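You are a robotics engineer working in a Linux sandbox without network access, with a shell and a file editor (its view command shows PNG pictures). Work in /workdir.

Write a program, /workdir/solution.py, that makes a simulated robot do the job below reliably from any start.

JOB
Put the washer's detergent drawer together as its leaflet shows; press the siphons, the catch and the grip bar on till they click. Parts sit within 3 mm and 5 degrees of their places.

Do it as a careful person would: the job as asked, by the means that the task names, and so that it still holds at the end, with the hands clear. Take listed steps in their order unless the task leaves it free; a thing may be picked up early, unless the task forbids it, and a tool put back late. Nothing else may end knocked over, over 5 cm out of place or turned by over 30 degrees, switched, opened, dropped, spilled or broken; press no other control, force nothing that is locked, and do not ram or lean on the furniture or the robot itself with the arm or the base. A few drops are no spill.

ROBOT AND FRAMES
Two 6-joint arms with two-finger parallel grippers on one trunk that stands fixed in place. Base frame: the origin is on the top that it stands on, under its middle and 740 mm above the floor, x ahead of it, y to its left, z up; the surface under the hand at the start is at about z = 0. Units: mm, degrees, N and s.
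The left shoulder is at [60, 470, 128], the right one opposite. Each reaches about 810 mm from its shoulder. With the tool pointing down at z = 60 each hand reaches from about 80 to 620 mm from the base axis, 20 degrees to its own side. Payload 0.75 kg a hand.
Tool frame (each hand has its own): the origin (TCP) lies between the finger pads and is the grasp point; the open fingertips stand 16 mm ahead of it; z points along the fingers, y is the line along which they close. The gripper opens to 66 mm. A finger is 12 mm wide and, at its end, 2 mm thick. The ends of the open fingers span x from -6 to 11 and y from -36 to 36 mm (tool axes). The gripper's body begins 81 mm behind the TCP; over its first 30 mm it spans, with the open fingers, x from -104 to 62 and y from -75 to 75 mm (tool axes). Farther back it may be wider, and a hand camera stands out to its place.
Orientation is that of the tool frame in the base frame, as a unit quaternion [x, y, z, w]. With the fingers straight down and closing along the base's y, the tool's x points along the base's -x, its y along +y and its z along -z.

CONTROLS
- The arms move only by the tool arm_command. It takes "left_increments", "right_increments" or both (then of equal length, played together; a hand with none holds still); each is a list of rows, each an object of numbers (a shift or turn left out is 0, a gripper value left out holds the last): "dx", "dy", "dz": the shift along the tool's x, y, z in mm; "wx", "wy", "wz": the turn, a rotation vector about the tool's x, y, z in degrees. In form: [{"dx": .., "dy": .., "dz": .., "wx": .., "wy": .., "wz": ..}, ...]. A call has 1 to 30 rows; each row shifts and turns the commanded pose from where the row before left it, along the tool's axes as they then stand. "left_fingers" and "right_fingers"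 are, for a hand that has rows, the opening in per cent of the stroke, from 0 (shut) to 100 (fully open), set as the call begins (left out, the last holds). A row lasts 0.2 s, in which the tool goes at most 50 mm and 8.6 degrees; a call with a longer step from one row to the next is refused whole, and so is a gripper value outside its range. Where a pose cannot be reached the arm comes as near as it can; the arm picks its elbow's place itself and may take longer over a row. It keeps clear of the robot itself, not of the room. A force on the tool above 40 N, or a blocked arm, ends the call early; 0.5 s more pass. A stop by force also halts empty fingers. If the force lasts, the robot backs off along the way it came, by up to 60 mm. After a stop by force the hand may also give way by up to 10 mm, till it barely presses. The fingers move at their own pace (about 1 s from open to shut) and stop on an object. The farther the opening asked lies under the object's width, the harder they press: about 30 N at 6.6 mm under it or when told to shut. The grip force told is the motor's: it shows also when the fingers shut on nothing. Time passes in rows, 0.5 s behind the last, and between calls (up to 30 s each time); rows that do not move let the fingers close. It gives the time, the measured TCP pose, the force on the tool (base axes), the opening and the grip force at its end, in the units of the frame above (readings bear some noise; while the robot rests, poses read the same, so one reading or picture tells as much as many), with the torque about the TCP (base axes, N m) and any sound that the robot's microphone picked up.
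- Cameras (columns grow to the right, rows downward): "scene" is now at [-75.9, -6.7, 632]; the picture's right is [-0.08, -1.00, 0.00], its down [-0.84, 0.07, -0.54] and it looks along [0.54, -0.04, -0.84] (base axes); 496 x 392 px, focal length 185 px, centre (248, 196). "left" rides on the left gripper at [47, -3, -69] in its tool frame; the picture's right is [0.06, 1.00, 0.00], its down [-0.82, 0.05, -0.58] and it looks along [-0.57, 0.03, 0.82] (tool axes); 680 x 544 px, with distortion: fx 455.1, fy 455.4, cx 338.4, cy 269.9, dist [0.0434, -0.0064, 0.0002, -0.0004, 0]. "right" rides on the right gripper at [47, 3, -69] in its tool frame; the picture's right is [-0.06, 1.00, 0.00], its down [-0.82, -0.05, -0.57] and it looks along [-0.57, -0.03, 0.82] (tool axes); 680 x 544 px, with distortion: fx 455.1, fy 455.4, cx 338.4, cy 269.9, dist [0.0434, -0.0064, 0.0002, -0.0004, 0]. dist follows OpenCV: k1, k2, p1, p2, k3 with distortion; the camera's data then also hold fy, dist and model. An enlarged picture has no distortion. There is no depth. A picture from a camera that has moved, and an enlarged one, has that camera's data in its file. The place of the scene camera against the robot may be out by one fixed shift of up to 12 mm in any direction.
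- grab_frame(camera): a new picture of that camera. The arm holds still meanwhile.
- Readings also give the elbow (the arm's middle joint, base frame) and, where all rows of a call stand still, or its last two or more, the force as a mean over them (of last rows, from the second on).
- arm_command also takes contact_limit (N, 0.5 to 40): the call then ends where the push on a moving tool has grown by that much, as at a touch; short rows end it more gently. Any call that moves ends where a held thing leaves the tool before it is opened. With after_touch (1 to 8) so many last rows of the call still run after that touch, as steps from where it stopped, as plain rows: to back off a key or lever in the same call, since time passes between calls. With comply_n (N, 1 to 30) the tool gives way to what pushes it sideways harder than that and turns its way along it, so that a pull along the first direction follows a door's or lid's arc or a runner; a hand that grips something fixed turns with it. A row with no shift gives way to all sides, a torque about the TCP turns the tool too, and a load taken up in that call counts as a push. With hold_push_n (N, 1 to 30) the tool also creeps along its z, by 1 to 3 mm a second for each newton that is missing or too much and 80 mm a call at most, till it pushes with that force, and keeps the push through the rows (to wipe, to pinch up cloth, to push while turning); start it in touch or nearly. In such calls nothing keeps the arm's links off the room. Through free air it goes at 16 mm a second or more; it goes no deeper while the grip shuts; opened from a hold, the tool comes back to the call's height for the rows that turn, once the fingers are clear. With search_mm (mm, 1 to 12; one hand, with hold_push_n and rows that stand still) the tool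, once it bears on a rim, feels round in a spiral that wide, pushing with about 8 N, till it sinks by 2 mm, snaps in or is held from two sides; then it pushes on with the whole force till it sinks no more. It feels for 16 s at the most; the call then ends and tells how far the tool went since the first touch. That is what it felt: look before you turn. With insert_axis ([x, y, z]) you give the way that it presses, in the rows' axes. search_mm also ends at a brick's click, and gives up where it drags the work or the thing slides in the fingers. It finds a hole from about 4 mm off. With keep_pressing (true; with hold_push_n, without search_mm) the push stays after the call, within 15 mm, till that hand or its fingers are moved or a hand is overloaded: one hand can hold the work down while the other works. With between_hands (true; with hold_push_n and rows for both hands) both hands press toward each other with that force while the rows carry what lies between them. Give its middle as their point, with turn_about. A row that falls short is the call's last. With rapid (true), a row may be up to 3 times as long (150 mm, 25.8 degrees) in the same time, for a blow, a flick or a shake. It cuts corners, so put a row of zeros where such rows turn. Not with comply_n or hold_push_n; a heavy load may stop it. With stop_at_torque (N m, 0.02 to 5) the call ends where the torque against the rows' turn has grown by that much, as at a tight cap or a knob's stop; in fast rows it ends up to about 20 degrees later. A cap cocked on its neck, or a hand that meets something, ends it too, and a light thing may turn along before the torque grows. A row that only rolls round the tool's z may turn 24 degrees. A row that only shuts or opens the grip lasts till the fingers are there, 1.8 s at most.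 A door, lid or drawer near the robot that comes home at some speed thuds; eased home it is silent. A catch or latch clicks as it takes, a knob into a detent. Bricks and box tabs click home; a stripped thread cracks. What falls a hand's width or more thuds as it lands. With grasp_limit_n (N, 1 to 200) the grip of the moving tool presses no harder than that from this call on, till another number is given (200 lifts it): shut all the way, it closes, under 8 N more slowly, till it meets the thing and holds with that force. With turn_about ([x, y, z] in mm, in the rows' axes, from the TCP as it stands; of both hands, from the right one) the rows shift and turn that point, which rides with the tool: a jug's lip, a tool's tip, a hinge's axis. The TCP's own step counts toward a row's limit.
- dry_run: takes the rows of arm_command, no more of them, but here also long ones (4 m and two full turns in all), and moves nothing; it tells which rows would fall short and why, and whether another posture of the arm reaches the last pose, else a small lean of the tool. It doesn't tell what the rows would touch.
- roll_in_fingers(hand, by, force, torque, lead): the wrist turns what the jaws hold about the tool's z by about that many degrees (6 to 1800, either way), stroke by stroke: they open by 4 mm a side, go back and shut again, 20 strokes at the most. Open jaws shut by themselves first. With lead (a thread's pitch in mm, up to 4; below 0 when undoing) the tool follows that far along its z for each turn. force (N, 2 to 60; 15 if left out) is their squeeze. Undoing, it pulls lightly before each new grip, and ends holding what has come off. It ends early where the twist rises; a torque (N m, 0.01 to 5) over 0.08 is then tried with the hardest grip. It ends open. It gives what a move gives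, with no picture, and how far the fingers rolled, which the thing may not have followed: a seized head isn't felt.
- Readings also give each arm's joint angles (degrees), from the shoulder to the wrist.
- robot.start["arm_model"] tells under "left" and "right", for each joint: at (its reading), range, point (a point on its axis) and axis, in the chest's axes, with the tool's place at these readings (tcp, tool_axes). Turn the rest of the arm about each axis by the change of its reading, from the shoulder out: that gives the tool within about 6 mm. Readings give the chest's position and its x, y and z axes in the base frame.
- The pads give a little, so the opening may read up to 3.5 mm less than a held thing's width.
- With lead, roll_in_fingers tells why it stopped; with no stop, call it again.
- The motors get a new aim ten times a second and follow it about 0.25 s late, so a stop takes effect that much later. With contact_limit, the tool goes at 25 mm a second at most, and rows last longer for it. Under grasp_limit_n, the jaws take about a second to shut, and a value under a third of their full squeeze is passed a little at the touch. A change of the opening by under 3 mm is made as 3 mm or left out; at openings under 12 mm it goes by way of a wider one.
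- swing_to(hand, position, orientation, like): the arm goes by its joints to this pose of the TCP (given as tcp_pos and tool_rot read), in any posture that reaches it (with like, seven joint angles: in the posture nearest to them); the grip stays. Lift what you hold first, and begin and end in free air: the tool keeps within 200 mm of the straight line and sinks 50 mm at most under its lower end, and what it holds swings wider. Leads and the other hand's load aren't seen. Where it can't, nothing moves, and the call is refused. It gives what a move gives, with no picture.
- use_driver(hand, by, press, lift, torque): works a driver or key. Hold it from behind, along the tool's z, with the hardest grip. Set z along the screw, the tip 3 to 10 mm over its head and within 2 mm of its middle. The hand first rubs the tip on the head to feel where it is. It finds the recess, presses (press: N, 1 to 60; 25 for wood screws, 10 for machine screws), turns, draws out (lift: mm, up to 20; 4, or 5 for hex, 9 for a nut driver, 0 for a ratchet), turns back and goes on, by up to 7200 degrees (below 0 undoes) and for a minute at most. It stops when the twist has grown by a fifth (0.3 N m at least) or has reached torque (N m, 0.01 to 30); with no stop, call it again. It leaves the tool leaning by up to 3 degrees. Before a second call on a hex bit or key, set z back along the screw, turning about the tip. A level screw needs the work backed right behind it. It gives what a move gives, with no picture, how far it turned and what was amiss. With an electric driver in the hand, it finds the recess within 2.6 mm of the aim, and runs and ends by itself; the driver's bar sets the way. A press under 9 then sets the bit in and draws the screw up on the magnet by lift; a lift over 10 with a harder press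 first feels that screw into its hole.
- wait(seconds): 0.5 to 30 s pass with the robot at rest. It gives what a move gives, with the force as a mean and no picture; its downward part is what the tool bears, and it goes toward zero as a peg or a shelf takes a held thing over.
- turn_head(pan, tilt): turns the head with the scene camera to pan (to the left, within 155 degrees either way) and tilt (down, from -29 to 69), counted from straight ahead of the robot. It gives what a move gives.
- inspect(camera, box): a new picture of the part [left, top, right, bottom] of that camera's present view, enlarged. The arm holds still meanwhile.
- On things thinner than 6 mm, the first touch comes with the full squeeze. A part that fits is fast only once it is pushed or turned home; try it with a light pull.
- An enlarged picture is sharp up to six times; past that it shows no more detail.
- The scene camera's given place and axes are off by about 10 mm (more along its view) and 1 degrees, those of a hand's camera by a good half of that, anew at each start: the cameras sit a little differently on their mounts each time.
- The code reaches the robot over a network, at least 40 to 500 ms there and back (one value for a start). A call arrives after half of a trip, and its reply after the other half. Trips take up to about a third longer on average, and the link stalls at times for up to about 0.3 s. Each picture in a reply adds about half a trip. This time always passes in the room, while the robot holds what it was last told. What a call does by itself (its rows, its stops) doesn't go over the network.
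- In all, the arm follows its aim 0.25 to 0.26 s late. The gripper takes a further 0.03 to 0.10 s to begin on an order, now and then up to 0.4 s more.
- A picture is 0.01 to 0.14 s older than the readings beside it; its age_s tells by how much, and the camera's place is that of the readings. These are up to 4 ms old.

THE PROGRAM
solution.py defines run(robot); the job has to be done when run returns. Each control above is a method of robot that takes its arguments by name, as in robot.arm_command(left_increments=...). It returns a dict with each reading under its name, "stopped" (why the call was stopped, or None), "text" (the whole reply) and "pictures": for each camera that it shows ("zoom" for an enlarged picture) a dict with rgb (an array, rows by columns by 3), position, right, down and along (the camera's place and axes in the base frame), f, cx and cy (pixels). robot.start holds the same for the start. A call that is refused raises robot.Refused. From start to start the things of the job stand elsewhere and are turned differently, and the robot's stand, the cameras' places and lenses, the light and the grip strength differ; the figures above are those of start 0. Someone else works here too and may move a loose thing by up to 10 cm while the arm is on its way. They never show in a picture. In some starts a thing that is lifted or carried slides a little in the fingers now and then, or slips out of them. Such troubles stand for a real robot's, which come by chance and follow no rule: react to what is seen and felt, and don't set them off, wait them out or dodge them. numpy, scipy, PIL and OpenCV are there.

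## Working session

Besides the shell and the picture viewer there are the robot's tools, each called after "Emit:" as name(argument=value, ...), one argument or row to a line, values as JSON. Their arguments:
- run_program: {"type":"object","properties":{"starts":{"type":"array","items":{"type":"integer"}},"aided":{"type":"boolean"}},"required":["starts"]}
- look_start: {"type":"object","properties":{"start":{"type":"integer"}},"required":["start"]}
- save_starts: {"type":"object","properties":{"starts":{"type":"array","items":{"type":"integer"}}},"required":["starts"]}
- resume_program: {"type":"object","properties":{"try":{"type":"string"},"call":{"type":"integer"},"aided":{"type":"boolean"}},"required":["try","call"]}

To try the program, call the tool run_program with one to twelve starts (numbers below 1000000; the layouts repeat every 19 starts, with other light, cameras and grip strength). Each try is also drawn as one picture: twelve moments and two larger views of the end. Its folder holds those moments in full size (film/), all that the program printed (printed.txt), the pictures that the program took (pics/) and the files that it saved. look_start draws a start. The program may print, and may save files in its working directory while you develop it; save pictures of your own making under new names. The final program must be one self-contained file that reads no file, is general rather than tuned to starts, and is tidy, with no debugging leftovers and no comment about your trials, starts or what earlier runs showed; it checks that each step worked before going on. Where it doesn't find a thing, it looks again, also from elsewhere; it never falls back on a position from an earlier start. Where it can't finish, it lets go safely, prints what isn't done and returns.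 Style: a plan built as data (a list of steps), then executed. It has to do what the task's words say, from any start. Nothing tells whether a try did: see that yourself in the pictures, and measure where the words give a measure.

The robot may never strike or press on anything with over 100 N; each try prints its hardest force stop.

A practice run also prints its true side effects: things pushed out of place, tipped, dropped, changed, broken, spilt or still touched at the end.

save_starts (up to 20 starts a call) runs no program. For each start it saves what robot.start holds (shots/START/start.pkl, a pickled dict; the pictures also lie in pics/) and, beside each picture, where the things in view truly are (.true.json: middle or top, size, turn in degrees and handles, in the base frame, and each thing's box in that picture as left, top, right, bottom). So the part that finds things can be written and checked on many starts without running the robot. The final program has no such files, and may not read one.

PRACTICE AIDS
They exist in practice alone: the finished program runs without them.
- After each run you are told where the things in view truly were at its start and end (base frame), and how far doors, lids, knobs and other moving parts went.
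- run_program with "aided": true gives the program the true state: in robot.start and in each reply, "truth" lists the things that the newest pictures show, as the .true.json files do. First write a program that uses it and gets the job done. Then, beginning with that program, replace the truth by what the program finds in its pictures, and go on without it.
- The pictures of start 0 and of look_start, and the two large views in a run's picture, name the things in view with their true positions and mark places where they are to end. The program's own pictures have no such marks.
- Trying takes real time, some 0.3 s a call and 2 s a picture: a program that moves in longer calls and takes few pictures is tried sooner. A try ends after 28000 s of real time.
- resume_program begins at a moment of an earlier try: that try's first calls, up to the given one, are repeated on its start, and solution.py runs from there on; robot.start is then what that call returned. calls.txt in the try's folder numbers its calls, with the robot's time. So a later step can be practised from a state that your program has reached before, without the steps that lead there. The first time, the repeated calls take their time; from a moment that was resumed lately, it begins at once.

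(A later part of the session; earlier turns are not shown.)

```bash
cd /workdir; cat dev/h_grasp.py dev/i_hands.py
```

```text
# ---------------------------------------------------------------- choosing grasps

STANDOFF, LIFT, RISE, REGRASP_COST = 60.0, 45.0, 28.0, 5.0
SPOTS = [(x, side * y) for x in (-120, -60, 0, 60) for y in (215, 280, 345, 490) for side in SIGNS]
SPOTS += [(-240, y) for y in range(-200, 201, 100)]


@dataclass
class Access:
    """How an arm takes or leaves a part: the part's pose, the tool's pose in it, the fingers' opening,
    how cramped the hand is there, whether the pose is the part's seat, and how often it was tried."""
    arm: Arm
    pose: np.ndarray
    grasp: np.ndarray
    width: float
    opening: float = 0.0
    tightness: float = np.inf
    final: bool = False
    tries: int = 0

    @property
    def tool(self):
        return self.pose @ self.grasp


def backed(tool, distance):
    return tool @ frame([0, 0, -distance])


def hand_room(tool, gap, things):
    points, radii = hand_cloud(round(gap))
    return clearance(apply(tool, points), radii, things, 10.0)


def strain(arm, tools, rise):
    """How awkward each of these tool poses is for the arm; infinite if it can't come, stay and go."""
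    joints, able = arm.reach(tools, 20)
    above, able_above = arm.reach(shifted(tools, rise * UP), 10)
    able &= able_above & arm.reach(backed(tools, STANDOFF), 10)[1]
    elbow = 0.5 * (joints[..., 2] + above[..., 2])
    cost = (2 * (1 + tools[..., 2, 2]) + 2.5 * ramp(elbow, 70, 35) + ramp(joints[..., 4], 35, 14)
            + ramp(abs(joints[..., 5]), 130, 170) + ramp(abs(joints[..., 3]), 60, 120))
    return np.where(able & (tools[..., 2, 2] < -0.45), cost, np.inf)


class Planner:
    """Finds a grasp that takes a part to its seat, or the first of a few with stops to regrasp between."""

    def __init__(self, bench, part, slack):
        """The fingertips may brush the ground as if it lay lower by `slack`."""
        self.bench, self.part, self.slack = bench, part, slack
        self.others = [thing for thing in bench.things if thing not in (part, bench.board)]
        self.others += [Thing("", thing.shape, pose=frame(-slack * UP)) for thing in (bench.board, bench.table)]
        self.grasps, itself = [], [Thing("", part.shape, pose=np.eye(4))]
        for grasp, width, penalty in part.grasps:
            rooms = [hand_room(grasp @ frame(off), width + 1.5, itself) for off in ((0, 0, 0), (2, 0, 2), (-2, 0, 2))]
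            if rooms[0] > -1:
                self.grasps.append((grasp, width, penalty + 1.2 * (min(rooms) < -1)))
        self.twins = np.array([frame(axes=rot_z(turn)) for turn in part.turns])
        self.poses, self.costs, self.checked = [], [], {}

    def add(self, pose, rise=LIFT):
        """Adds a pose of the part, with a hopeful cost for each arm, grasp and twin of the pose."""
        tools = pose @ self.twins @ np.array([grasp for grasp, _, _ in self.grasps])[:, None]
        corners = np.array([np.concatenate(hand_pieces(width + 9)) for _, width, _ in self.grasps])
        lowest = (tools[..., 2, :3] @ corners.transpose(0, 2, 1)).min(-1) + tools[..., 2, 3]
        penalty = np.array([[penalty] for _, _, penalty in self.grasps])
        usable = lowest > apply(pose, self.part.shape.corners)[:, 2].min() - 2 - self.slack
        penalty = np.where(usable & ((penalty < REGRASP_ONLY) | (len(self.poses) != 1)), penalty, np.inf)
        penalty += [[0.8 * sum(np.allclose(grasp, other) for other in self.part.tried)] for grasp, _, _ in self.grasps]
        self.poses.append(pose)
        self.costs.append(np.concatenate([strain(arm, tools, rise) + penalty for arm in self.bench.arms]))

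    def access(self, index, hold, twin):
        """The access with the widest opening that has room; its tightness is infinite if none has."""
        grasp, width, _ = self.grasps[hold % len(self.grasps)]
        arm = self.bench.arms[hold // len(self.grasps)]
        way = Access(arm, self.poses[index] @ self.twins[twin], grasp, width, final=index == 1)
        things, shut = self.others + [Thing("", self.part.shape, pose=way.pose)], hand_room(way.tool, width, self.others)
        for wider in (22, 14, 9) if shut > 0.9 else ():
            way.opening = min(max(width + wider, 13), STROKE)
            rooms = list(itertools.takewhile(lambda room: room > min(2, wider / 10), (
                hand_room(backed(way.tool, back), way.opening, things) for back in (0, 12, 30))))
            if len(rooms) == 3:
                spare = min(hand_room(backed(way.tool, STANDOFF), STROKE, things),
                            hand_room(shifted(way.tool, 20 * UP), width, self.others))
                if spare > 3:
                    way.tightness = (22 - wider) / 10 + 1.5 * ramp(min(shut, *rooms), 4, 1) + 2 * ramp(spare, 10, 3)
                break
        return way

    def free(self, pose):
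        """Whether the ground is level and clear all round the part in this pose."""
        points = apply(pose, self.part.shape.bounds.skin(10)) * [1, 1, 0]
        points = np.concatenate([points + 14 * side for side in (X, -X, Y, -Y)])
        ground = ground_height(points)
        return np.ptp(ground) == 0 and clearance(points + (ground[0] + 6.5) * UP, 0 * ground, self.others) > 4

    def stops(self):
        """Poses in which the part could be set down: near its way, and between the arms."""
        part, found = self.part, []
        near = sorted(SPOTS, key=lambda spot: sum(norm(spot - pose[:2, 3]) for pose in self.poses))
        for up in part.stands:
            for yaw in range(0, 180 if up[2] > 0.99 and len(part.turns) > 1 else 360, 30):
                for spots, count in ((near, 3), (sorted(SPOTS, key=lambda spot: abs(spot[1])), 1)):
                    found += itertools.islice(filter(self.free, (resting(part.shape, up, yaw, s) for s in spots)), count)
        return found

    def cheapest(self):
        """The cheapest chain of (pose, hold, twin) from the first pose to the second, as far as is known."""
        costs = np.array([cost.min(1) for cost in self.costs])
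        ahead = [costs[1]]
        for _ in range(2 * (len(costs) > 2)):
            ahead.append((costs + (costs + ahead[-1]).min(1, keepdims=True)).min(0) + REGRASP_COST)
        totals = [(costs[0] + later).min() for later in ahead]
        level, index, chain = int(np.argmin(totals)), 0, []
        for level in range(level, -1, -1):
            hold = int((costs[index] + ahead[level]).argmin())
            after = int((costs[:, hold] + (costs + ahead[level - 1]).min(1)).argmin()) if level else 1
            chain += [(place, hold, int(self.costs[place][hold].argmin())) for place in (index, after)]
            index = after
        return min(totals), chain

    def plan(self, seat, rise):
        """Returns the access to take the part by and the one to leave it by, or None."""
        self.add(self.part.pose)
        self.add(seat, rise)
        while True:
            total, chain = self.cheapest()
            unchecked = [link for link in chain if link not in self.checked]
            if total > 2 * REGRASP_COST and len(self.poses) == 2 and (stops := self.stops()):
                for stop in stops:
                    self.add(stop)
            elif total == np.inf:
                return None
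            elif unchecked:
                index, hold, twin = link = unchecked[0]
                self.checked[link] = self.access(*link)
                self.costs[index][hold, twin] += self.checked[link].tightness
            else:
                return self.checked[chain[0]], self.checked[chain[1]]


def choose_grasp(bench, part, seat, rise):
    for slack in (0, 2.5, 5):
        if ways := Planner(bench, part, slack).plan(seat, rise):
            return ways
    raise Setback(f"no grasp takes the {part.name} to its place")


# ---------------------------------------------------------------- taking and leaving parts

FINGERTIPS = np.array([TIP + 8 * X, TIP - 8 * X])


def confirm(bench, arm, part):
    """Checks a loose part's pose once more from just above it; returns it as this arm has to aim for it."""
    view, expected, results = bench.look(arm), part.pose, []
    shifts = sweep(view, [part], bench.things, [np.eye(4)], 6 * view.f / norm(part.middle - view.middle))
    for part.pose in [expected] + [pan(view, part.middle, pixels) @ expected for _, pixels in shifts]:
        results.append((refine(part.sightings + [view], part, bench.things, doubt(2.5, 2), 3), part.pose))
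    result, part.pose = max(results, key=lambda entry: entry[0].score(part) + entry[0].score(view))
    note("pregrasp", view, [part], score=result.score(view), all=result.score(part), colour=overlap(view, part, *colour_masks(view, part, bench.things)), n=result.counts.get((view, part)), moved=twist_between(expected, part.pose, part.middle), arm=twist_between(view.pose, arm.tool() @ arm.mount, part.middle)[:3])
    if result.counts.get((view, part), 0) > 15 and result.score(view) < 0.45:
        part.pose = expected
        raise Setback(f"the {part.name} isn't where it was")
    return arm.tool() @ arm.mount @ inv(view.pose) @ part.pose


def take(bench, part, way):
    """Grips a loose part."""
    arm, part.pose = way.arm, way.pose
    part.tried.append(way.grasp)
    bench.park(arm.mate)
    bench.move(arm, arm.solve(backed(way.tool, STANDOFF), 0))
    way.pose = confirm(bench, arm, part)
    arm.set_gap(way.opening)
    for back, across, down in ((22, 1.5, 4), (0, 1.2, 1.5)):
        arm.glide(backed(way.tool, back))
        arm.settle(backed(way.tool, back), FINGERTIPS, across, down)
    reached = inv(arm.tool()) @ way.pose
    miss = twist_between(np.eye(4), inv(way.tool) @ arm.tool())
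    arm.set_gap(0, 8)
    note("gripped", gap=arm.gap, width=way.width, miss=miss, after=twist_between(np.eye(4), inv(way.tool) @ arm.tool()))
    part.sightings = []
    if not max(0.8, way.width - 4) < arm.gap < way.width + 2.5:
        let_go(arm, max(way.opening, arm.gap + 8))
        raise Setback(f"the fingers didn't close on the {part.name} as they should")
    arm.load, arm.held_gap = part, arm.gap
    arm.grip = arm.hold = between_pads(inv(way.grasp), reached)


def lift(bench, arm, least):
    """Takes the hand straight up by that much at least, and on till it is clear of all things."""
    goals = [shifted(arm.tool(), height * UP) for height in np.arange(least, 110, 10)]
    goals = [goal for goal in goals if arm.solve(goal, 5) is not None]
    if goals:
        arm.glide(next((goal for goal in goals if bench.room(arm, arm.solve(goal, 5)) > 8), goals[-1]), 7)


def let_go(arm, opening):
    """Opens the fingers and draws them back the way they point."""
    arm.load = None
    arm.relax()
    arm.set_gap(opening)
    arm.glide(backed(arm.tool(), 25), 5, 0)
    arm.glide(backed(arm.tool(), STANDOFF - 25))
    arm.set_gap(STROKE, 4)


def grip_doubt(arm, slide, swivel):
    """The covariance of a held part's pose, if it may have slid and swivelled so far between the pads."""
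    tool = arm.tool()
    rates = carried(apply(tool, PADS), arm.load.middle) @ np.kron(np.eye(2), tool[:3, :3])
    return rates @ doubt((slide, 0.2, slide), (0.5, swivel, 0.3)) @ rates.T


def track(bench, arm, views, slide, swivel):
    """Finds what the arm holds in pictures, the first by its own camera. It may be off by so much between
    the pads, or by much more if it has slid. Returns the score."""
    part, tool, view = arm.load, views[0].pose @ inv(arm.mount), views[-1]
    expected = tool @ arm.hold
    best = 0.0, expected
    for slide, swivel, lead in ((slide, swivel, 0), (6, 20, 0.07)):
        part.pose, steps = expected, int(swivel * np.radians(part.shape.radius) / 0.6)
        covariance = grip_doubt(arm, slide, swivel) + doubt(0.2, 0.1)
        motions = [nudged(np.eye(4), np.r_[0, 0, 0, angle * tool[:3, 1]], apply(tool, PADS))
                   for angle in np.linspace(-2.5, 2.5, 2 * steps + 1) * swivel * (steps > 0)]
        reach = 2.5 * slide * view.f / norm(part.middle - view.middle) + 4
        starts = [pan(view, part.middle, pixels) @ motion @ expected
                  for motion, pixels in sweep(view, [part], bench.things, motions, reach)]
        starts = [tool @ between_pads(arm.hold, inv(tool) @ start) for start in starts]
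        hops = [WALL * side * axis for axis in expected[:3, :3].T for side in SIGNS if abs(axis @ tool[:3, 1]) < 0.5]
        score = best_fit(views, part, bench.things, [expected] + starts, (expected, covariance), hops)
        if lead: note("widetrack", score=score, before=best[0], moved=twist_between(expected, part.pose, part.middle))
        if score > best[0] + lead:
            best = score, part.pose
        if score > 0.64:
            break
    score, part.pose = best
    note("tracked", moved=twist_between(expected, part.pose, part.middle))
    arm.note_grip(views[0])
    return score


def set_down(bench, way):
    """Puts the held part down on a free spot, to take it again in another way."""
    arm, part = way.arm, way.arm.load
    bench.move(arm, arm.solve(shifted(way.tool, LIFT * UP), 0))
    picture, joints = bench.photograph(arm)
    track(bench, arm, [bench.view(arm, joints, picture)], 2.5, 5)
    goal = nearest_twin(part, way.pose, part.pose) @ inv(arm.grip)
    arm.glide(shifted(goal, 12 * UP))
    with suppress(Setback):
        arm.glide(goal, 2, 0)
    let_go(arm, way.opening)


# ---------------------------------------------------------------- fitting a part into its seat

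# How far the drawer may slide on its mat from one look to the next.
SLIDE = doubt((2.2, 2.2, 0.01), (0.01, 0.01, 0.7))


class Fitting:
    """Steers the part that an arm holds into its seat, while the other hand's camera watches."""

    def __init__(self, bench, step, way):
        self.bench, self.step, self.way = bench, step, way
        self.arm, self.part, self.host = way.arm, bench.parts[step.part], bench.find(step.host)
        corners = self.part.shape.bounds.corners
        self.feet = corners[corners[:, 2] == corners[:, 2].min()]
        self.views, self.priors = {}, {}

    @property
    def seat(self):
        return seat_of(self.bench, self.step)

    @property
    def miss(self):
        """From each of the part's lower corners to its place."""
        return apply(self.seat, self.feet) - apply(self.part.pose, self.feet)

    @property
    def height(self):
        return -self.miss[:, 2].min()

    @property
    def in_line(self):
        return np.abs(self.miss[:, :2]).max() < 4

    def goal(self, height):
        return shifted(self.seat, height * UP) @ inv(self.arm.grip)

    def sight(self, arm):
        """An enlarged picture of the part and its seat, placed by the drawer as that was last seen."""
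        bench, corners, seat = self.bench, self.part.shape.bounds.corners, self.seat
        around = seat[:3, 3] + block((-50, 50), (-50, 50), (45,))
        picture, joints = bench.photograph(arm, np.r_[apply(self.part.pose, corners), apply(seat, corners), around])
        view, own, earlier = bench.view(arm, joints, picture), arm.camera_doubt(joints), self.views.get(arm)
        if earlier is not None:
            view.pose, view.score = earlier.pose @ inv(earlier.told) @ view.told, earlier.score
            own = own * min(1, 0.15 + norm(view.middle - earlier.middle) / 20) ** 2
        expected, drawer, middle = view.pose, [bench.body] + bench.fitted, bench.body.middle
        slid = carried(middle, view.middle) @ SLIDE @ carried(middle, view.middle).T
        pairs = [(view, thing) for thing in drawer]
        score = fit(pairs, {view: (expected, 2 * own + slid)}, bench.things, (6, 4, 3)).score(view)
        if score < max(view.score - 0.04, 0.66):
            nearby, view.pose, away = view.pose, expected, unit((middle - view.middle) * [1, 1, 0])
            slides = [nudged(np.eye(4), np.r_[shift * away, yaw * UP], middle)
                      for shift in (-5, 0, 5) for yaw in (-2.4, -1.2, 0, 1.2, 2.4)]
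            farther = place_camera(view, drawer, bench.things, 2 * (own + slid), slides).score(view)
            score, view.pose = (farther, view.pose) if farther > score + 0.03 else (score, nearby)
        self.views[arm], self.priors[arm], view.score = view, (expected, own), score
        return view

    def look(self):
        """Takes a picture with each hand, and finds in them what the part goes on."""
        bench, body, host = self.bench, self.bench.body, self.host
        views = [self.sight(arm) for arm in (self.arm, self.arm.mate)]
        body.score = views[1].score
        note("sight", score=[v.score for v in views])
        if body.score < 0.45:
            for view in views: note("badsight", view, [body])
            raise Setback("the drawer body isn't where it was")
        if host is not body and fit_seated(views, host, bench.things, seat_of(bench, STEPS[host.name])) > 0.45:
            host.on_body = inv(body.pose) @ host.pose
        bench.place_fitted()
        return views

    def reconcile(self, prior, carrier):
        """Fits both cameras, the drawer, which may have slid, and the part to the pictures at once.
        The part's expected pose is given in the frame of its carrier."""
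        bench, body, host = self.bench, self.bench.body, self.host
        things = {body: (body.pose, SLIDE), self.part: prior}
        things.update({part: (part.on_body, doubt(0.4, 0.3)) for part in bench.fitted})
        views = {view: self.priors[arm] for arm, view in self.views.items()}
        fit(list(itertools.product(views, things)), {**views, **things}, bench.things, (4, 3, 2.5),
            {self.part: carrier, **dict.fromkeys(bench.fitted, body)})
        if host is not body:
            host.on_body = inv(body.pose) @ host.pose
        bench.place_fitted()

    def see(self, slide=1.0, swivel=1.5):
        """Measures the held part against its seat; it may have moved between the pads by so much."""
        arm, views = self.arm, self.look()
        score = track(self.bench, arm, views, slide, swivel)
        self.reconcile((inv(arm.mount) @ arm.hold, grip_doubt(arm, slide, swivel)), views[0])
        arm.note_grip(views[0])
        for v in views: note("track", v, [self.part, self.bench.body], score=score)
        note("  at", miss=self.miss[[0, 3]].ravel(), pressed=self.arm.tool()[2, 3] - self.arm.tool(self.arm.aim - self.arm.lag)[2, 3], force=self.arm.force[2])
        if score < 0.35:
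            raise Setback(f"the {self.part.name} isn't seen in the hand")

    def post_watcher(self):
        """Takes the other hand's camera to where it adds most to the holding hand's own."""
        bench, arm, part = self.bench, self.arm, self.part
        now, distance = (arm.joints, part.pose), max(200, 2.2 * part.shape.radius)
        seated = arm.reach(self.goal(0), 0)[0], self.seat
        posts = bench.viewpoints(arm.mate, (part.middle + apply(self.seat, part.shape.middle)) / 2,
                                 (distance, distance + 60), (24, 36, 50), (now[0], seated[0]))
        costs = np.zeros(len(posts))
        for (arm.joints, part.pose), weight in ((seated, 0.3), (now, 1)):
            own = 0.3 * bench.insights(arm, [arm.joints], part)[0]
            costs += [weight * vagueness(part, own + more) for more in bench.insights(arm.mate, posts, part)]
        bench.take_best(arm.mate, posts, costs)

    def measure(self):
        """The first look at the held part over its seat."""
        self.post_watcher()
        self.see(2.5, 5)

    def feel(self, drop, sway, lever=0.0):
        """Goes down so far, swaying, and corrects what the part is off to the sides and tilted. A part that
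        has turned in the fingers is tilted back further by `lever`, to bear on its high end."""
        arm, middle = self.arm, apply(self.part.pose, self.feet).mean(0)
        twist = twist_between(self.part.pose, shifted(self.seat, -self.miss[:, 2].mean() * UP), middle)
        closing = arm.tool()[:3, 1]
        tilt = 0.7 * twist[3:] * [1, 1, 0] + lever * (twist[3:] @ closing) * closing
        aside = nudged(np.eye(4), np.clip(0.7 * twist, -2, 2) * [1, 1, 0, 0, 0, 1], middle)
        onward = nudged(np.eye(4), np.r_[0, 0, -drop, np.clip(tilt, -2.5, 2.5)], middle)
        arm.wiggle(aside, onward, apply(arm.grip, self.feet), sway)

    def pass_lip(self, lip):
        """Feels the part past an edge that lies so high over its seat; tells whether it went in."""
        stalls, lowest = 0, self.height
        while self.height > lip - 2.5:
            before, askew = self.height, np.ptp(self.miss[:, 2])
            if stalls > 3 or askew > 13:
                return False
            if askew > 3 and before - askew < lip:
                self.feel(np.clip(4 - askew / 2, 0, 2), swaying(2.2 + 0.3 * stalls, 26, (1, 1.5)), lever=0.9)
            elif before > lip + 8:
                self.feel(before - lip - 3, swaying(0.8, 6 + int(before - lip) // 3))
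            else:
                self.feel(1.2 if stalls and before < lip + 2 else 3.5, swaying(1.6 + 0.4 * stalls, 26))
            self.see()
            touching = self.height - np.ptp(self.miss[:, 2]) < lip + 1.5
            stalls = stalls + (1 if touching else 0.5) if self.height > lowest - 0.8 else 0
            lowest = min(lowest, self.height)
        return self.in_line

    def insert(self):
        """Gets the part past all the edges on the way to its seat."""
        arm, top = self.arm, self.step.lips[0]
        self.bench.move(arm, arm.solve(shifted(self.way.tool, (top + RISE) * UP), 0))
        arm.glide(self.goal(top + 16))
        self.measure()
        for _ in range(4):
            arm.glide(self.goal(top + 12), 3)
            arm.glide(self.goal(top + 3.5), 2)
            self.see()
            if all(self.pass_lip(lip) for lip in self.step.lips):
                return
            note("retry")
            arm.glide(shifted(arm.tool(), (top + 16 + self.miss[:, 2].max()) * UP), 4, 0)
            self.see()
        raise Setback(f"the {self.part.name} doesn't go in")

    def lower(self):
        """Takes the part down to its seat between the guides that it has entered."""
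        for _ in range(4):
            lowest = -self.miss[:, 2].mean()
            if lowest < 1 or lowest < 3 and self.arm.force[2] > 9 or not self.in_line:
                break
            self.feel(lowest + 1, swaying(0.8, 6 + int(lowest / 3)))
            self.see()
        if not self.in_line or self.height > 8:
            raise Setback(f"the {self.part.name} doesn't go down to its seat")

    def press(self):
        """Takes the part down and presses it on till it clicks."""
        self.feel(self.height - 1, swaying(0.8, 6 + int(self.height / 3)))
        self.arm.press(self.part.middle)
        self.part.clicked |= self.arm.clicked
        if not self.part.clicked:
            self.see(2.5, 4)
            if engaged(self.bench, self.step):
                let_go(self.arm, self.way.opening)
            raise Setback(f"the {self.part.name} doesn't click")

    def check(self):
        """Looks at the part with both cameras once it is let go. It is taken to sit in its seat unless the
        pictures bear out another pose better."""
        bench, part = self.bench, self.part
        views, seat = self.look(), self.seat
        starts = [part.pose] + [shifted(seat, height * UP) for height in (2, 4, 7)]
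        loose = best_fit(views, part, bench.things, starts, (seat, doubt(3, 3))) - 0.06, part.pose
        snug = fit_seated(views, part, bench.things, seat), part.pose
        score, part.pose = max(loose, snug, key=lambda entry: entry[0])
        self.reconcile((inv(bench.body.pose) @ part.pose, PLAY), bench.body)
        note("check", views[0], [part, bench.body], score=score, loose=loose[0] - snug[0], off=twist_between(self.seat, part.pose, part.middle))
        note("check", views[1], [part, bench.body])
        if score < 0.45 or not seated(bench, self.step):
            raise Setback(f"the {part.name} isn't seen in its seat")

    def carry_out(self):
        self.arm.clicked = False
        if engaged(self.bench, self.step):
            self.measure()
        else:
            self.part.clicked = False
            self.insert()
        if self.step.clicks:
            self.press()
        else:
            self.lower()
        let_go(self.arm, self.way.opening)
        self.check()


def seat_of(bench, step):
    """The pose in which the step's part is to end."""
    part = bench.parts[step.part]
    return nearest_twin(part, bench.find(step.host).pose @ frame(step.seat), part.pose)


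def misfit(bench, step):
    """The twist by which the step's part, as last seen, is off its seat."""
    part = bench.parts[step.part]
    return twist_between(seat_of(bench, step), part.pose, part.middle)


def engaged(bench, step):
    """Whether the part is past all the edges on the way to its seat."""
    off = misfit(bench, step)
    return norm(off[:2]) < 4 and off[2] < step.lips[-1] - 2 and norm(off[3:]) < 8


def seated(bench, step):
    off = misfit(bench, step)
    return bench.parts[step.part].clicked == step.clicks and np.abs(off[:3]).max() < 3 and norm(off[3:]) < 4.5
```

```bash
cd /workdir; cat dev/j_plan.py dev/d_arm.py dev/e_arm.py
```

```text
# ---------------------------------------------------------------- the plan

@dataclass(frozen=True)
class Step:
    """A part, what it goes on, its seat there, the heights over that seat of the edges that it has to
    get past, and whether it is pressed on till it clicks."""
    part: str
    host: str
    seat: tuple
    lips: tuple
    clicks: bool = False


PLAN = [
    Step("long divider", "drawer body", (5, 0, 4), (48, 44)),
    Step("liquid flap", "drawer body", (-29.7, 45, 4), (48, 44)),
    Step("short divider", "drawer body", (-29.7, -45, 4), (48, 44)),
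    Step("softener cup", "drawer body", (34.8, 68, 4), (48, 12)),
    Step("bleach cup", "drawer body", (34.8, -12, 4), (48, 12)),
    Step("softener siphon", "softener cup", (0, 0, 8.2), (30,), clicks=True),
    Step("bleach siphon", "bleach cup", (0, 0, 8.2), (30,), clicks=True),
    Step("release catch", "drawer body", (35, -85, 36), (12,), clicks=True),
    Step("front panel", "drawer body", (0, 144.5, 0), (52, 50)),
    Step("grip bar", "front panel", (0, 0, 66), (8,), clicks=True),
]
STEPS = {step.part: step for step in PLAN}
ATTEMPTS = 6


def fetch(bench, step):
    """Gets the step's part into a hand, held so that it can be fitted. Returns how it is to be left,
    or None if it turns out to sit in its place. A grip that has failed twice is given up for a new one."""
    part = bench.parts[step.part]
    for _ in range(5):
        if not any(arm.load for arm in bench.arms):
            bench.locate(part)
            if seated(bench, step):
                return None
            seat = bench.find(step.host).pose @ frame(step.seat)
            bench.origin, bench.errand = choose_grasp(bench, part, seat, step.lips[0] + RISE)
            note("plan", part=part.name, hand=bench.origin.arm.hand, final=bench.errand.final, leans=[angle_between(w.tool[:3, 2], -UP) for w in (bench.origin, bench.errand)], width=bench.origin.width, joints=bench.origin.arm.solve(bench.errand.tool, 0))
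            take(bench, part, bench.origin)
            if not engaged(bench, step):
                lift(bench, bench.origin.arm, LIFT)
        way = bench.errand
        if way.final and (way.tries < 2 or not part.stands):
            way.tries += 1
            return way
        set_down(bench, bench.origin if way.final else way)
    raise Setback(f"the {part.name} can't be taken the right way")


def do_step(bench, step):
    if bench.body.score < 0.45:
        bench.find_body()
    part, way = bench.parts[step.part], fetch(bench, step)
    if way:
        Fitting(bench, step, way).carry_out()
    part.on_body = inv(bench.body.pose) @ part.pose


def recover(bench):
    """Gets both hands clear of the work after a setback."""
    for arm in sorted(bench.arms, key=lambda arm: arm.load is None):
        with suppress(Setback):
            if bench.room(arm, arm.joints) < 8:
                arm.relax()
                lift(bench, arm, 15)
            if not arm.load and arm.gap < STROKE - 3:
                arm.set_gap(STROKE)


def persist(bench, action, *arguments):
    """Carries out an action, and takes it up afresh after each setback. Tells whether it was done."""
    for _ in range(ATTEMPTS):
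        try:
            action(bench, *arguments)
            return True
        except (Setback, bench.robot.Refused, ValueError) as trouble:
            print(f"Setback: {trouble}.")
            note("SETBACK", why=trouble)
            recover(bench)
    return False


def withdraw(bench):
    """Puts what is still held back where it was taken from, and takes both arms aside."""
    if any(arm.load for arm in bench.arms):
        set_down(bench, bench.origin)
    for arm in sorted(bench.arms, key=lambda arm: -arm.tool()[2, 3]):
        bench.park(arm)


def run(robot):
    bench, steps = Bench(robot), list(PLAN)
    if persist(bench, Bench.survey):
        while steps and persist(bench, do_step, steps[0]):
            print(f"The {steps.pop(0).part} is in place.")
    persist(bench, withdraw)
    print("Not done: " + ", ".join(step.part for step in steps) + "." if steps else "The drawer is put together.")
# ---------------------------------------------------------------- the robot's build

JOINT_LOW = np.array([-70.0, -60, 7, -170, 13, -170])
JOINT_HIGH = np.array([125.0, 66, 155, 170, 121, 170])
UPPER_ARM, FOREARM, HAND, CROOK = float(np.hypot(300, 60)), 300.0, 200.0, float(np.degrees(np.arctan2(60, 300)))
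SIDES = {"left": -1, "right": 1}
TIP, PADS = np.array([3.0, 0.0, 16.0]), np.array([3.0, 0.0, 8.0])


def finger_corners(gap, side):
    """The eight corners of a finger in the tool frame: its tip first, then its root."""
    inner = gap / 2 + 0.15
    tip = [(x, y, z) for x, z in ((-1.95, 16.25), (7.95, 15.75)) for y in (inner, inner + 1.4)]
    root = [(x, y, -44) for x in (-22.1, 21.7) for y in (inner + 5.5, inner + 24.9)]
    return np.array(tip + root) * [1, side, 1]


def block(x, y, z):
    return np.array(list(itertools.product(x, y, z)), float)


def hand_pieces(gap):
    """The hand as convex pieces in the tool frame: the fingers, their roots, rail, motor, bracket, camera."""
    pieces = [finger_corners(gap, side) for side in (-1, 1)]
    pieces += [block((-25, 25), (side * (gap / 2 + 5.5), side * (gap / 2 + 27)), (-82, -44)) for side in (-1, 1)]
    pieces += [block((-30, 30), (-75, 75), (-112, -81)), block((-32, 32), (-30, 30), (-225, -112))]
    for outline_, half in ((((-103, -90), (-118, -122), (-79, -140), (-30, -135), (-30, -112), (-62, -105)), 24),
                           (((52, -70), (63, -87), (49, -97), (30, -92), (38, -79)), 12)):
        pieces.append(np.array([(x, y, z) for x, z in outline_ for y in (-half, half)], float))
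    return pieces


def shoulder(hand):
    return np.array([60.0, -470.0 * SIDES[hand], 128.0])


def links(hand, joints):
    """The tool's pose, and a point on each joint's axis and its direction."""
    side = SIDES[hand]
    base = rot_z(side * joints[0])
    forearm = base @ rot_y(joints[1] + joints[2])
    rolled = forearm @ rot_z(side * joints[3])
    tool = rolled @ rot_y(joints[4]) @ rot_z(side * joints[5])
    elbow = shoulder(hand) + UPPER_ARM * (base @ rot_y(joints[1] + CROOK))[:, 2]
    wrist = elbow + FOREARM * forearm[:, 2]
    points = np.array([shoulder(hand), shoulder(hand), elbow, wrist, wrist, wrist])
    axes = np.array([side * UP, base[:, 1], base[:, 1], side * forearm[:, 2], rolled[:, 1], side * tool[:, 2]])
    return frame(wrist + HAND * tool[:, 2], tool), points, axes


def forward(hand, joints):
    return links(hand, joints)[0]


def jacobian(hand, joints, point=None):
    """Shift of a point on the tool (mm) and turn (degrees) for a degree of each joint."""
    pose, points, axes = links(hand, joints)
    point = pose[:3, 3] if point is None else point
    return np.r_[np.radians(np.cross(axes, point - points)).T, axes.T]


def inverse(hand, poses):
    """For a pose or an array of them: the joint angles with the elbow up, and the reach left to spare."""
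    side = SIDES[hand]
    x, y, z = np.moveaxis(poses[..., :3, 3] - HAND * poses[..., :3, 2] - shoulder(hand), -1, 0)
    span = np.sqrt(x ** 2 + y ** 2 + z ** 2)
    spare, span = UPPER_ARM + FOREARM - span, np.clip(span, 20, UPPER_ARM + FOREARM - 0.01)
    heading, lean = np.arctan2(y, x), np.arctan2(np.hypot(x, y), z)
    upper = lean - np.arccos((UPPER_ARM ** 2 + span ** 2 - FOREARM ** 2) / (2 * UPPER_ARM * span))
    lower = lean + np.arccos((FOREARM ** 2 + span ** 2 - UPPER_ARM ** 2) / (2 * FOREARM * span))
    east, north, up = np.moveaxis(poses[..., :3, :3], (-2, -1), (0, 1))
    out, across = np.cos(heading) * east + np.sin(heading) * north, np.cos(heading) * north - np.sin(heading) * east
    under, along = np.cos(lower) * out - np.sin(lower) * up, np.sin(lower) * out + np.cos(lower) * up
    joints = [side * heading, upper, lower - upper, side * np.arctan2(across[2], under[2]),
              np.arccos(np.clip(along[2], -1, 1)), side * np.arctan2(along[1], -along[0])]
    return np.degrees(np.stack(joints, -1)) + [0, -CROOK, CROOK, 0, 0, 0], spare


def tool_pose(reply, hand):
    return frame(reply[hand + "_tcp_pos"], Rotation.from_quat(reply[hand + "_tool_rot"]).as_matrix())


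def camera_pose(picture):
    left, _, right = np.linalg.svd(np.stack([picture["right"], picture["down"], picture["along"]], 1))
    return frame(picture["position"], left @ right)


def finger_outline(gap):
    """The edges of both fingers that stand out in the hand's own camera."""
    fingers = [finger_corners(gap, side) for side in SIGNS]
    edges = [line(corners[a], corners[b]) for corners in fingers for a, b in ((0, 4), (0, 2), (3, 7))]
    return Shape([box(1, 1, (-300, -299))], marks=edges)


def find_mount(pictures, told, gap):
    """The camera's true pose in the tool frame, from the dark fingers in pictures with different
    backgrounds, and how well the pictures bear it out."""
    mean = np.mean([picture["rgb"] for picture in pictures], 0, np.float32)
    mean /= mean.mean()
    light = ramp(mean.max(2), 0.6, 0.9)
    fingers, view = Thing("fingers", finger_outline(gap), pose=np.eye(4)), View(pictures[0], told, [], 1)
    points, tangents = (np.concatenate(part)[::2] for part in zip(*fingers.shape.marks))
    outward = points - [finger_corners(gap, side).mean(0) for side in np.sign(points[:, 1])]
    normals = view.normals(fingers.pose, np.stack([points, tangents, outward], 1))[1]
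    shifts = block(*(np.arange(-span, span + 1, 1.5) for span in (21, 21, 36))) @ told[:3, :3].T
    pixels, soft = view.project(points - shifts[:, None])[0], cv2.blur(light, (13, 13))
    inside, outside = (soft[tuple(np.clip(pixels + 7 * side * normals, 0, view.size - 1).astype(int).T[::-1])].T
                       for side in SIGNS)
    shown = view.inside(pixels, 8)
    pose = shifted(told, shifts[(((outside - inside) * shown).sum(1) / (shown.sum(1) + 10)).argmax()])
    for rgb, reaches in ((150 * cv2.merge([light] * 3), (14, 10, 8)), (110 * mean, (8, 6, 4, 3))):
        view = View(dict(pictures[0], rgb=rgb), pose, [], 1)
        score, pose = fit([(view, fingers)], {view: (told, doubt(8, 0.5))}, [], reaches).score(view), view.pose
    return pose, score


# ---------------------------------------------------------------- moving an arm

STROKE = 66.0
ROW_KEYS = ("dx", "dy", "dz", "wx", "wy", "wz")
DEAD_BAND = np.array([0.11, 0.85, 0.32, 0.08, 0.14, 0.08])
SAG = np.array([0.0, -1.15, -0.35, 0.0, 0.0, 0.0])
STICKINESS = np.array([0.3, 7.0, 1.2, 0.3, 0.3, 0.1])
STIFFNESS = np.array([1.4, 4.6, 4.3, 0.9, 1.6, 0.35])  # N m a degree
PUSHES = (9, 16, 22, 27, 31, 35, 39)
# How far an arm may differ from its readings: the joints' zeros, the stand's place, the hand's seat.
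BUILD_DOUBT = np.r_[1.5, 1.5, 1, 3, 2, 3, 20, 20, 4, 0.7, 0.7, 3, 1.5, 1.5, 1.5, 0.6, 0.6, 0.6]
ARM_SCATTER = doubt(0.9, 0.16)


class Setback(Exception):
    """Something didn't go as planned; the step is taken up afresh."""


@cache
def hand_cloud(gap):
    """Points over the hand in the tool frame, dense at the fingertips, and the radius each stands for."""
    weights = np.array([(a, b, 40 - a - b) for a in range(41) for b in range(41 - a)]) / 40
    points = np.concatenate([(weights @ piece[ConvexHull(piece).simplices]).reshape(-1, 3)
                             for piece in hand_pieces(gap)])
    size = np.select([points[:, 2] > 0, points[:, 2] > -44], [2.0, 4.5], 14.0)
    keep = np.unique(np.c_[np.floor(points / size[:, None]), size], axis=0, return_index=True)[1]
    return points[keep], 0.6 * (size[keep] - 1.5)


def between_pads(hold, like):
    """A part's pose in the tool frame, slid and swivelled between the pads to be as near as can be to another."""
    return nudged(hold, twist_between(hold, like, PADS) * [1, 0, 1, 0, 1, 0], PADS)


class Arm:
    """One arm. It learns from its camera how its true pose differs from its readings. What it holds, its load,
    has the pose `hold` in the true tool frame, and `grip` in the tool frame as the joints tell it."""

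    def __init__(self, robot, hand):
        self.robot, self.hand, self.mate = robot, hand, None
        self.lens = robot.start["pictures"][hand]
        self.told_mount = inv(tool_pose(robot.start, hand)) @ camera_pose(self.lens)
        self.mount, self.stand, self.balance = self.told_mount, np.eye(4), np.ones(3)
        self.errors, self.covariance, self.fixes = np.zeros(18), np.diag(BUILD_DOUBT ** 2), []
        self.load = self.hold = self.grip = self.held_gap = None
        self.clicked = False
        self.read(robot.start)
        self.aim, self.lag = self.joints, SAG
        self.home = inverse(hand, frame([260, -420 * SIDES[hand], 260], rot_y(180)))[0]

    def read(self, reply):
        self.joints = np.delete(np.array(reply[self.hand + "_joint angles"], float), 2)
        self.joints = self.joints_at(tool_pose(reply, self.hand))
        self.gap, self.force = float(reply[self.hand + "_finger_gap"]), reply[self.hand + "_wrist_force"]
        self.clicked |= any(word in str(reply.get("heard")) for word in ("snap", "click"))
        if self.load:
            self.load.pose = self.tool() @ self.grip

    def note_grip(self, view):
        """Takes in the load's pose, as measured along with this view of the arm's own camera."""
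        self.hold = between_pads(self.hold, self.mount @ inv(view.pose) @ self.load.pose)
        self.grip = inv(self.tool()) @ self.load.pose

    def joints_at(self, told):
        """The joint angles, near the present ones, at which the tool reads this pose."""
        joints = self.joints
        for _ in range(2):
            rates = jacobian(self.hand, joints)
            miss = twist_between(forward(self.hand, joints), told)
            joints = joints + np.linalg.solve(rates.T @ rates + 1e-3 * np.eye(6), rates.T @ miss)
        return joints

    def build(self, errors):
        """The stand's pose in the world, the joints' zeros and the tool's pose on the wrist."""
        return nudged(self.stand, errors[6:12]), errors[:6], frame(errors[12:15], rot(errors[15:]))

    def tool(self, joints=None, errors=None):
        stand, zeros, seat = self.build(self.errors if errors is None else errors)
        return stand @ forward(self.hand, (self.joints if joints is None else joints) + zeros) @ seat

    def reach(self, poses, spare):
        """The joint angles for an array of tool poses, and which of these the arm can take with ease."""
        stand, zeros, seat = self.build(self.errors)
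        joints, left = inverse(self.hand, inv(stand) @ poses @ inv(seat))
        joints = joints - zeros
        return joints, ((joints > JOINT_LOW) & (joints < JOINT_HIGH)).all(-1) & (left >= spare)

    def solve(self, pose, spare=15):
        joints, able = self.reach(pose, spare)
        return joints if able else None

    def cloud(self, joints, gap):
        """World points over the hand and the links, and the radius each stands for."""
        stand, zeros, _ = self.build(self.errors)
        points, radii = hand_cloud(round(gap))
        root, elbow, wrist = links(self.hand, joints + zeros)[1][1:4]
        bones = np.r_[np.linspace(0.4 * root + 0.6 * elbow, elbow, 6), np.linspace(elbow, wrist, 14)]
        return np.r_[apply(self.tool(joints), points), apply(stand, bones)], np.r_[radii, [48] * len(bones)]

    def hulls(self, joints):
        """The hand, the upper arm and the forearm as convex pieces in the world."""
        stand, zeros, _ = self.build(self.errors)
        bones = apply(stand, links(self.hand, joints + zeros)[1][1:4])
        cube = block(*[(-32, 32)] * 3)
        return [apply(self.tool(joints), piece) for piece in hand_pieces(self.gap)] + [
            np.r_[start + cube, end + cube] for start, end in zip(bones, bones[1:])]

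    def sensitivity(self, joints):
        """How the camera's pose changes with each of the errors."""
        camera = self.tool(joints) @ self.mount
        return np.stack([twist_between(camera, self.tool(joints, self.errors + step) @ self.mount) / 0.1
                         for step in 0.1 * np.eye(18)], 1)

    def camera_doubt(self, joints):
        rates = self.sensitivity(joints)
        return rates @ self.covariance @ rates.T + ARM_SCATTER

    def learn(self, joints, camera, covariance):
        """Takes in that the camera was seen to stand there, and refits the errors to all such fixes."""
        self.fixes.append((joints, camera, np.linalg.inv(covariance + ARM_SCATTER), self.sensitivity(joints)))
        for _ in range(3):
            matrix = np.diag(BUILD_DOUBT ** -2)
            vector = -matrix @ self.errors
            for joints, camera, weight, rates in self.fixes:
                miss = twist_between(self.tool(joints) @ self.mount, camera)
                weight = weight / (1 + miss @ weight @ miss / 30) if len(self.fixes) > 2 else weight
                matrix = matrix + rates.T @ weight @ rates
                vector = vector + rates.T @ weight @ miss
            self.errors = self.errors + np.linalg.solve(matrix, vector)
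        self.covariance = np.linalg.inv(matrix)

    def send(self, aims, **options):
        """Commands these joint angles, one to a row. Returns why the arm didn't get there, or None."""
        rows = []
        while len(rows) < len(aims):
            step = inv(forward(self.hand, ([self.aim] + aims)[len(rows)])) @ forward(self.hand, aims[len(rows)])
            if norm(step[:3, 3]) > 48 or norm(rotvec(step)) > 8.3:
                aims.insert(len(rows), (([self.aim] + aims)[len(rows)] + aims[len(rows)]) / 2)
            else:
                rows.append(dict(zip(ROW_KEYS, map(float, [*step[:3, 3], *rotvec(step)]))))
        for first in range(0, len(rows), 30):
            reply = self.robot.arm_command(**{self.hand + "_increments": rows[first:first + 30]}, **options)
            for arm in (self, self.mate):
                arm.read(reply)
            self.aim = aims[first:first + 30][-1]
            if reply["stopped"] or "out of reach" in reply["text"] or np.abs(self.aim - self.joints).max() > 12:
                self.resume()
                return reply["stopped"] or "short of its aim"
        return None

    def play(self, aims):
        trouble = self.send(aims + aims[-1:] * min(2, -len(aims) % 30))
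        if self.load and self.gap < 0.4 * self.held_gap:
            part, self.load = self.load, None
            raise Setback(f"the {part.name} has slipped out of the fingers")
        if trouble:
            raise Setback(f"the {self.hand} arm was {trouble}")

    def follow(self, path, trust=0.45):
        """Goes along a path of joint angles, aiming far enough ahead to overcome the joints' friction."""
        aims, slack, last = [], np.zeros(6), self.joints
        for joints in path:
            slack, last = np.clip(slack + (joints - last) / 0.3, -1, 1), joints
            aims.append(joints + self.lag + DEAD_BAND * slack)
        self.play(aims)
        self.lag = np.clip(self.lag + trust * np.clip(path[-1] - self.joints, -1.5, 1.5), SAG - 2.5, SAG + 2.5)

    def travel(self, goal):
        """Goes straight by its joints, gently at both ends."""
        start = self.joints
        poses = [forward(self.hand, joints) for joints in np.linspace(start, goal, 7)]
        steps = np.array([twist_between(*pair) for pair in zip(poses, poses[1:])])
        rows = np.maximum(np.linalg.norm(steps[:, :3], axis=1) / 30, np.linalg.norm(steps[:, 3:], axis=1) / 5.3).sum()
        rows *= 1.3 if self.load else 1.0
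        stops = np.linspace(start, goal, 2 + int(rows / 26))
        for first, last in zip(stops, stops[1:]):
            self.follow([first + share * (last - first) for share in eased(rows / (len(stops) - 1) + 1)], trust=0.3)

    def line(self, goal, pace):
        """The joint angles along a straight way of the tool, about `pace` mm to a row."""
        start = self.tool()
        twist = twist_between(start, goal)
        path = [self.solve(blend(start, goal, share), 2)
                for share in eased(max(norm(twist[:3]), 4 * norm(twist[3:])) / pace)]
        if any(joints is None for joints in path):
            raise Setback(f"the way is out of the {self.hand} arm's reach")
        return path

    def glide(self, goal, pace=10.0, trust=0.3):
        self.follow(self.line(goal, pace), trust=trust)

    def fine_step(self, points, shifts):
        """The small change of the joints that shifts these points of the tool so, sparing the sticky joints."""
        stand, zeros, _ = self.build(self.errors)
        tool = self.tool()
        rates = [jacobian(self.hand, self.joints + zeros, point) for point in apply(inv(stand) @ tool, points)]
        rows = np.concatenate([stand[:3, :3] @ rate[:3] * [[1], [1], [0.6]] for rate in rates]) / np.sqrt(len(points))
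        wanted = (shifts * np.array([1, 1, 0.6]) + 0 * points).ravel() / np.sqrt(len(points))
        matrix = rows.T @ rows + 0.2 * rates[0][3:].T @ rates[0][3:] + np.diag(STICKINESS ** 2)
        return np.linalg.solve(matrix, rows.T @ wanted)

    def settle(self, goal, points, across=0.8, down=2.0, tries=4):
        """Corrects the pose in free air till these points of the tool are that near their places."""
        for _ in range(tries):
            miss = apply(goal, points) - apply(self.tool(), points)
            aside, turn = np.linalg.norm(miss[:, :2], axis=1).max(), norm(rotvec(inv(goal) @ self.tool()))
            if aside > 3 or np.abs(miss[:, 2]).max() > 4 or turn > 1.2:
                self.glide(goal)
            elif aside > across or np.abs(miss[:, 2]).max() > down:
                self.follow([self.joints + self.fine_step(points, miss)])
            else:
                break

    def wiggle(self, aside, onward, points, sway):
        """Moves the aim by one small motion of the tool at once and by another one evenly, while these
        points of the tool sway by the given x and y, a pair to a row."""
        tool = self.tool()
        here, start, end = self.reach(np.array([tool, aside @ tool, onward @ aside @ tool]), 0)[0]
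        sway = sway @ np.array([self.fine_step(points, shift) for shift in (X, Y)])
        self.play([self.aim + (start - here) * min(1, row / 3) + (end - start) * row / len(sway) + step
                   for row, step in enumerate(sway, 1)])

    def press(self, point):
        """Aims ever farther past a point of the tool, so that the soft joints press it straight down,
        till there is a click; then lets up."""
        start, last = self.aim, 0
        per_newton = -np.degrees(jacobian(self.hand, self.joints, apply(inv(self.stand), point))[2]) / 1000 / STIFFNESS
        for push in PUSHES:
            heard = self.clicked
            if self.send([start + per_newton * force for force in np.linspace(last, push, 5)[[1, 2, 3, 4, 4, 4]]]):
                return
            note("push", n=push, force=self.force, at=self.load.middle, gap=self.gap)
            last = push
            if heard or self.clicked and push > 20 or norm(self.force) > 36:
                break
        self.play([start + per_newton * force for force in np.linspace(last, 0, 7)])

    def relax(self):
        """Takes the aim back to where the arm stands, so that it neither presses nor springs."""
        self.follow([self.joints], 0)

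    def resume(self):
        """Gives the arm an absolute aim where it stands, so that further steps start from a known pose."""
        self.aim, aim = self.joints, self.joints + self.lag
        pose = forward(self.hand, aim)
        with suppress(self.robot.Refused):
            self.read(self.robot.swing_to(
                hand=self.hand, position=pose[:3, 3].tolist(), like=np.insert(aim, 2, 0).tolist(),
                orientation=Rotation.from_matrix(pose[:3, :3]).as_quat().tolist()))
            self.aim = aim

    def set_gap(self, gap, rows=6):
        self.send([self.aim] * rows, **{self.hand + "_fingers": float(np.clip(100 * gap / STROKE, 0, 100))})


def eased(count):
    """Shares of a way, from row to row, with a gentle start and end."""
    shares = np.linspace(0, 1, int(np.ceil(max(count, 0.5))) + 1)[1:]
    return shares ** 2 * (3 - 2 * shares)


def swaying(radius, rows, turns=(3.1, 4.2)):
    """Shifts along x and y, from row to row, that sweep a small square and die down."""
    row = np.arange(1, rows + 1)[:, None]
    return radius * np.minimum(np.minimum(row / 2, (rows - row) / 3), 1) * np.sin(2 * np.pi * row * turns / 26)
```

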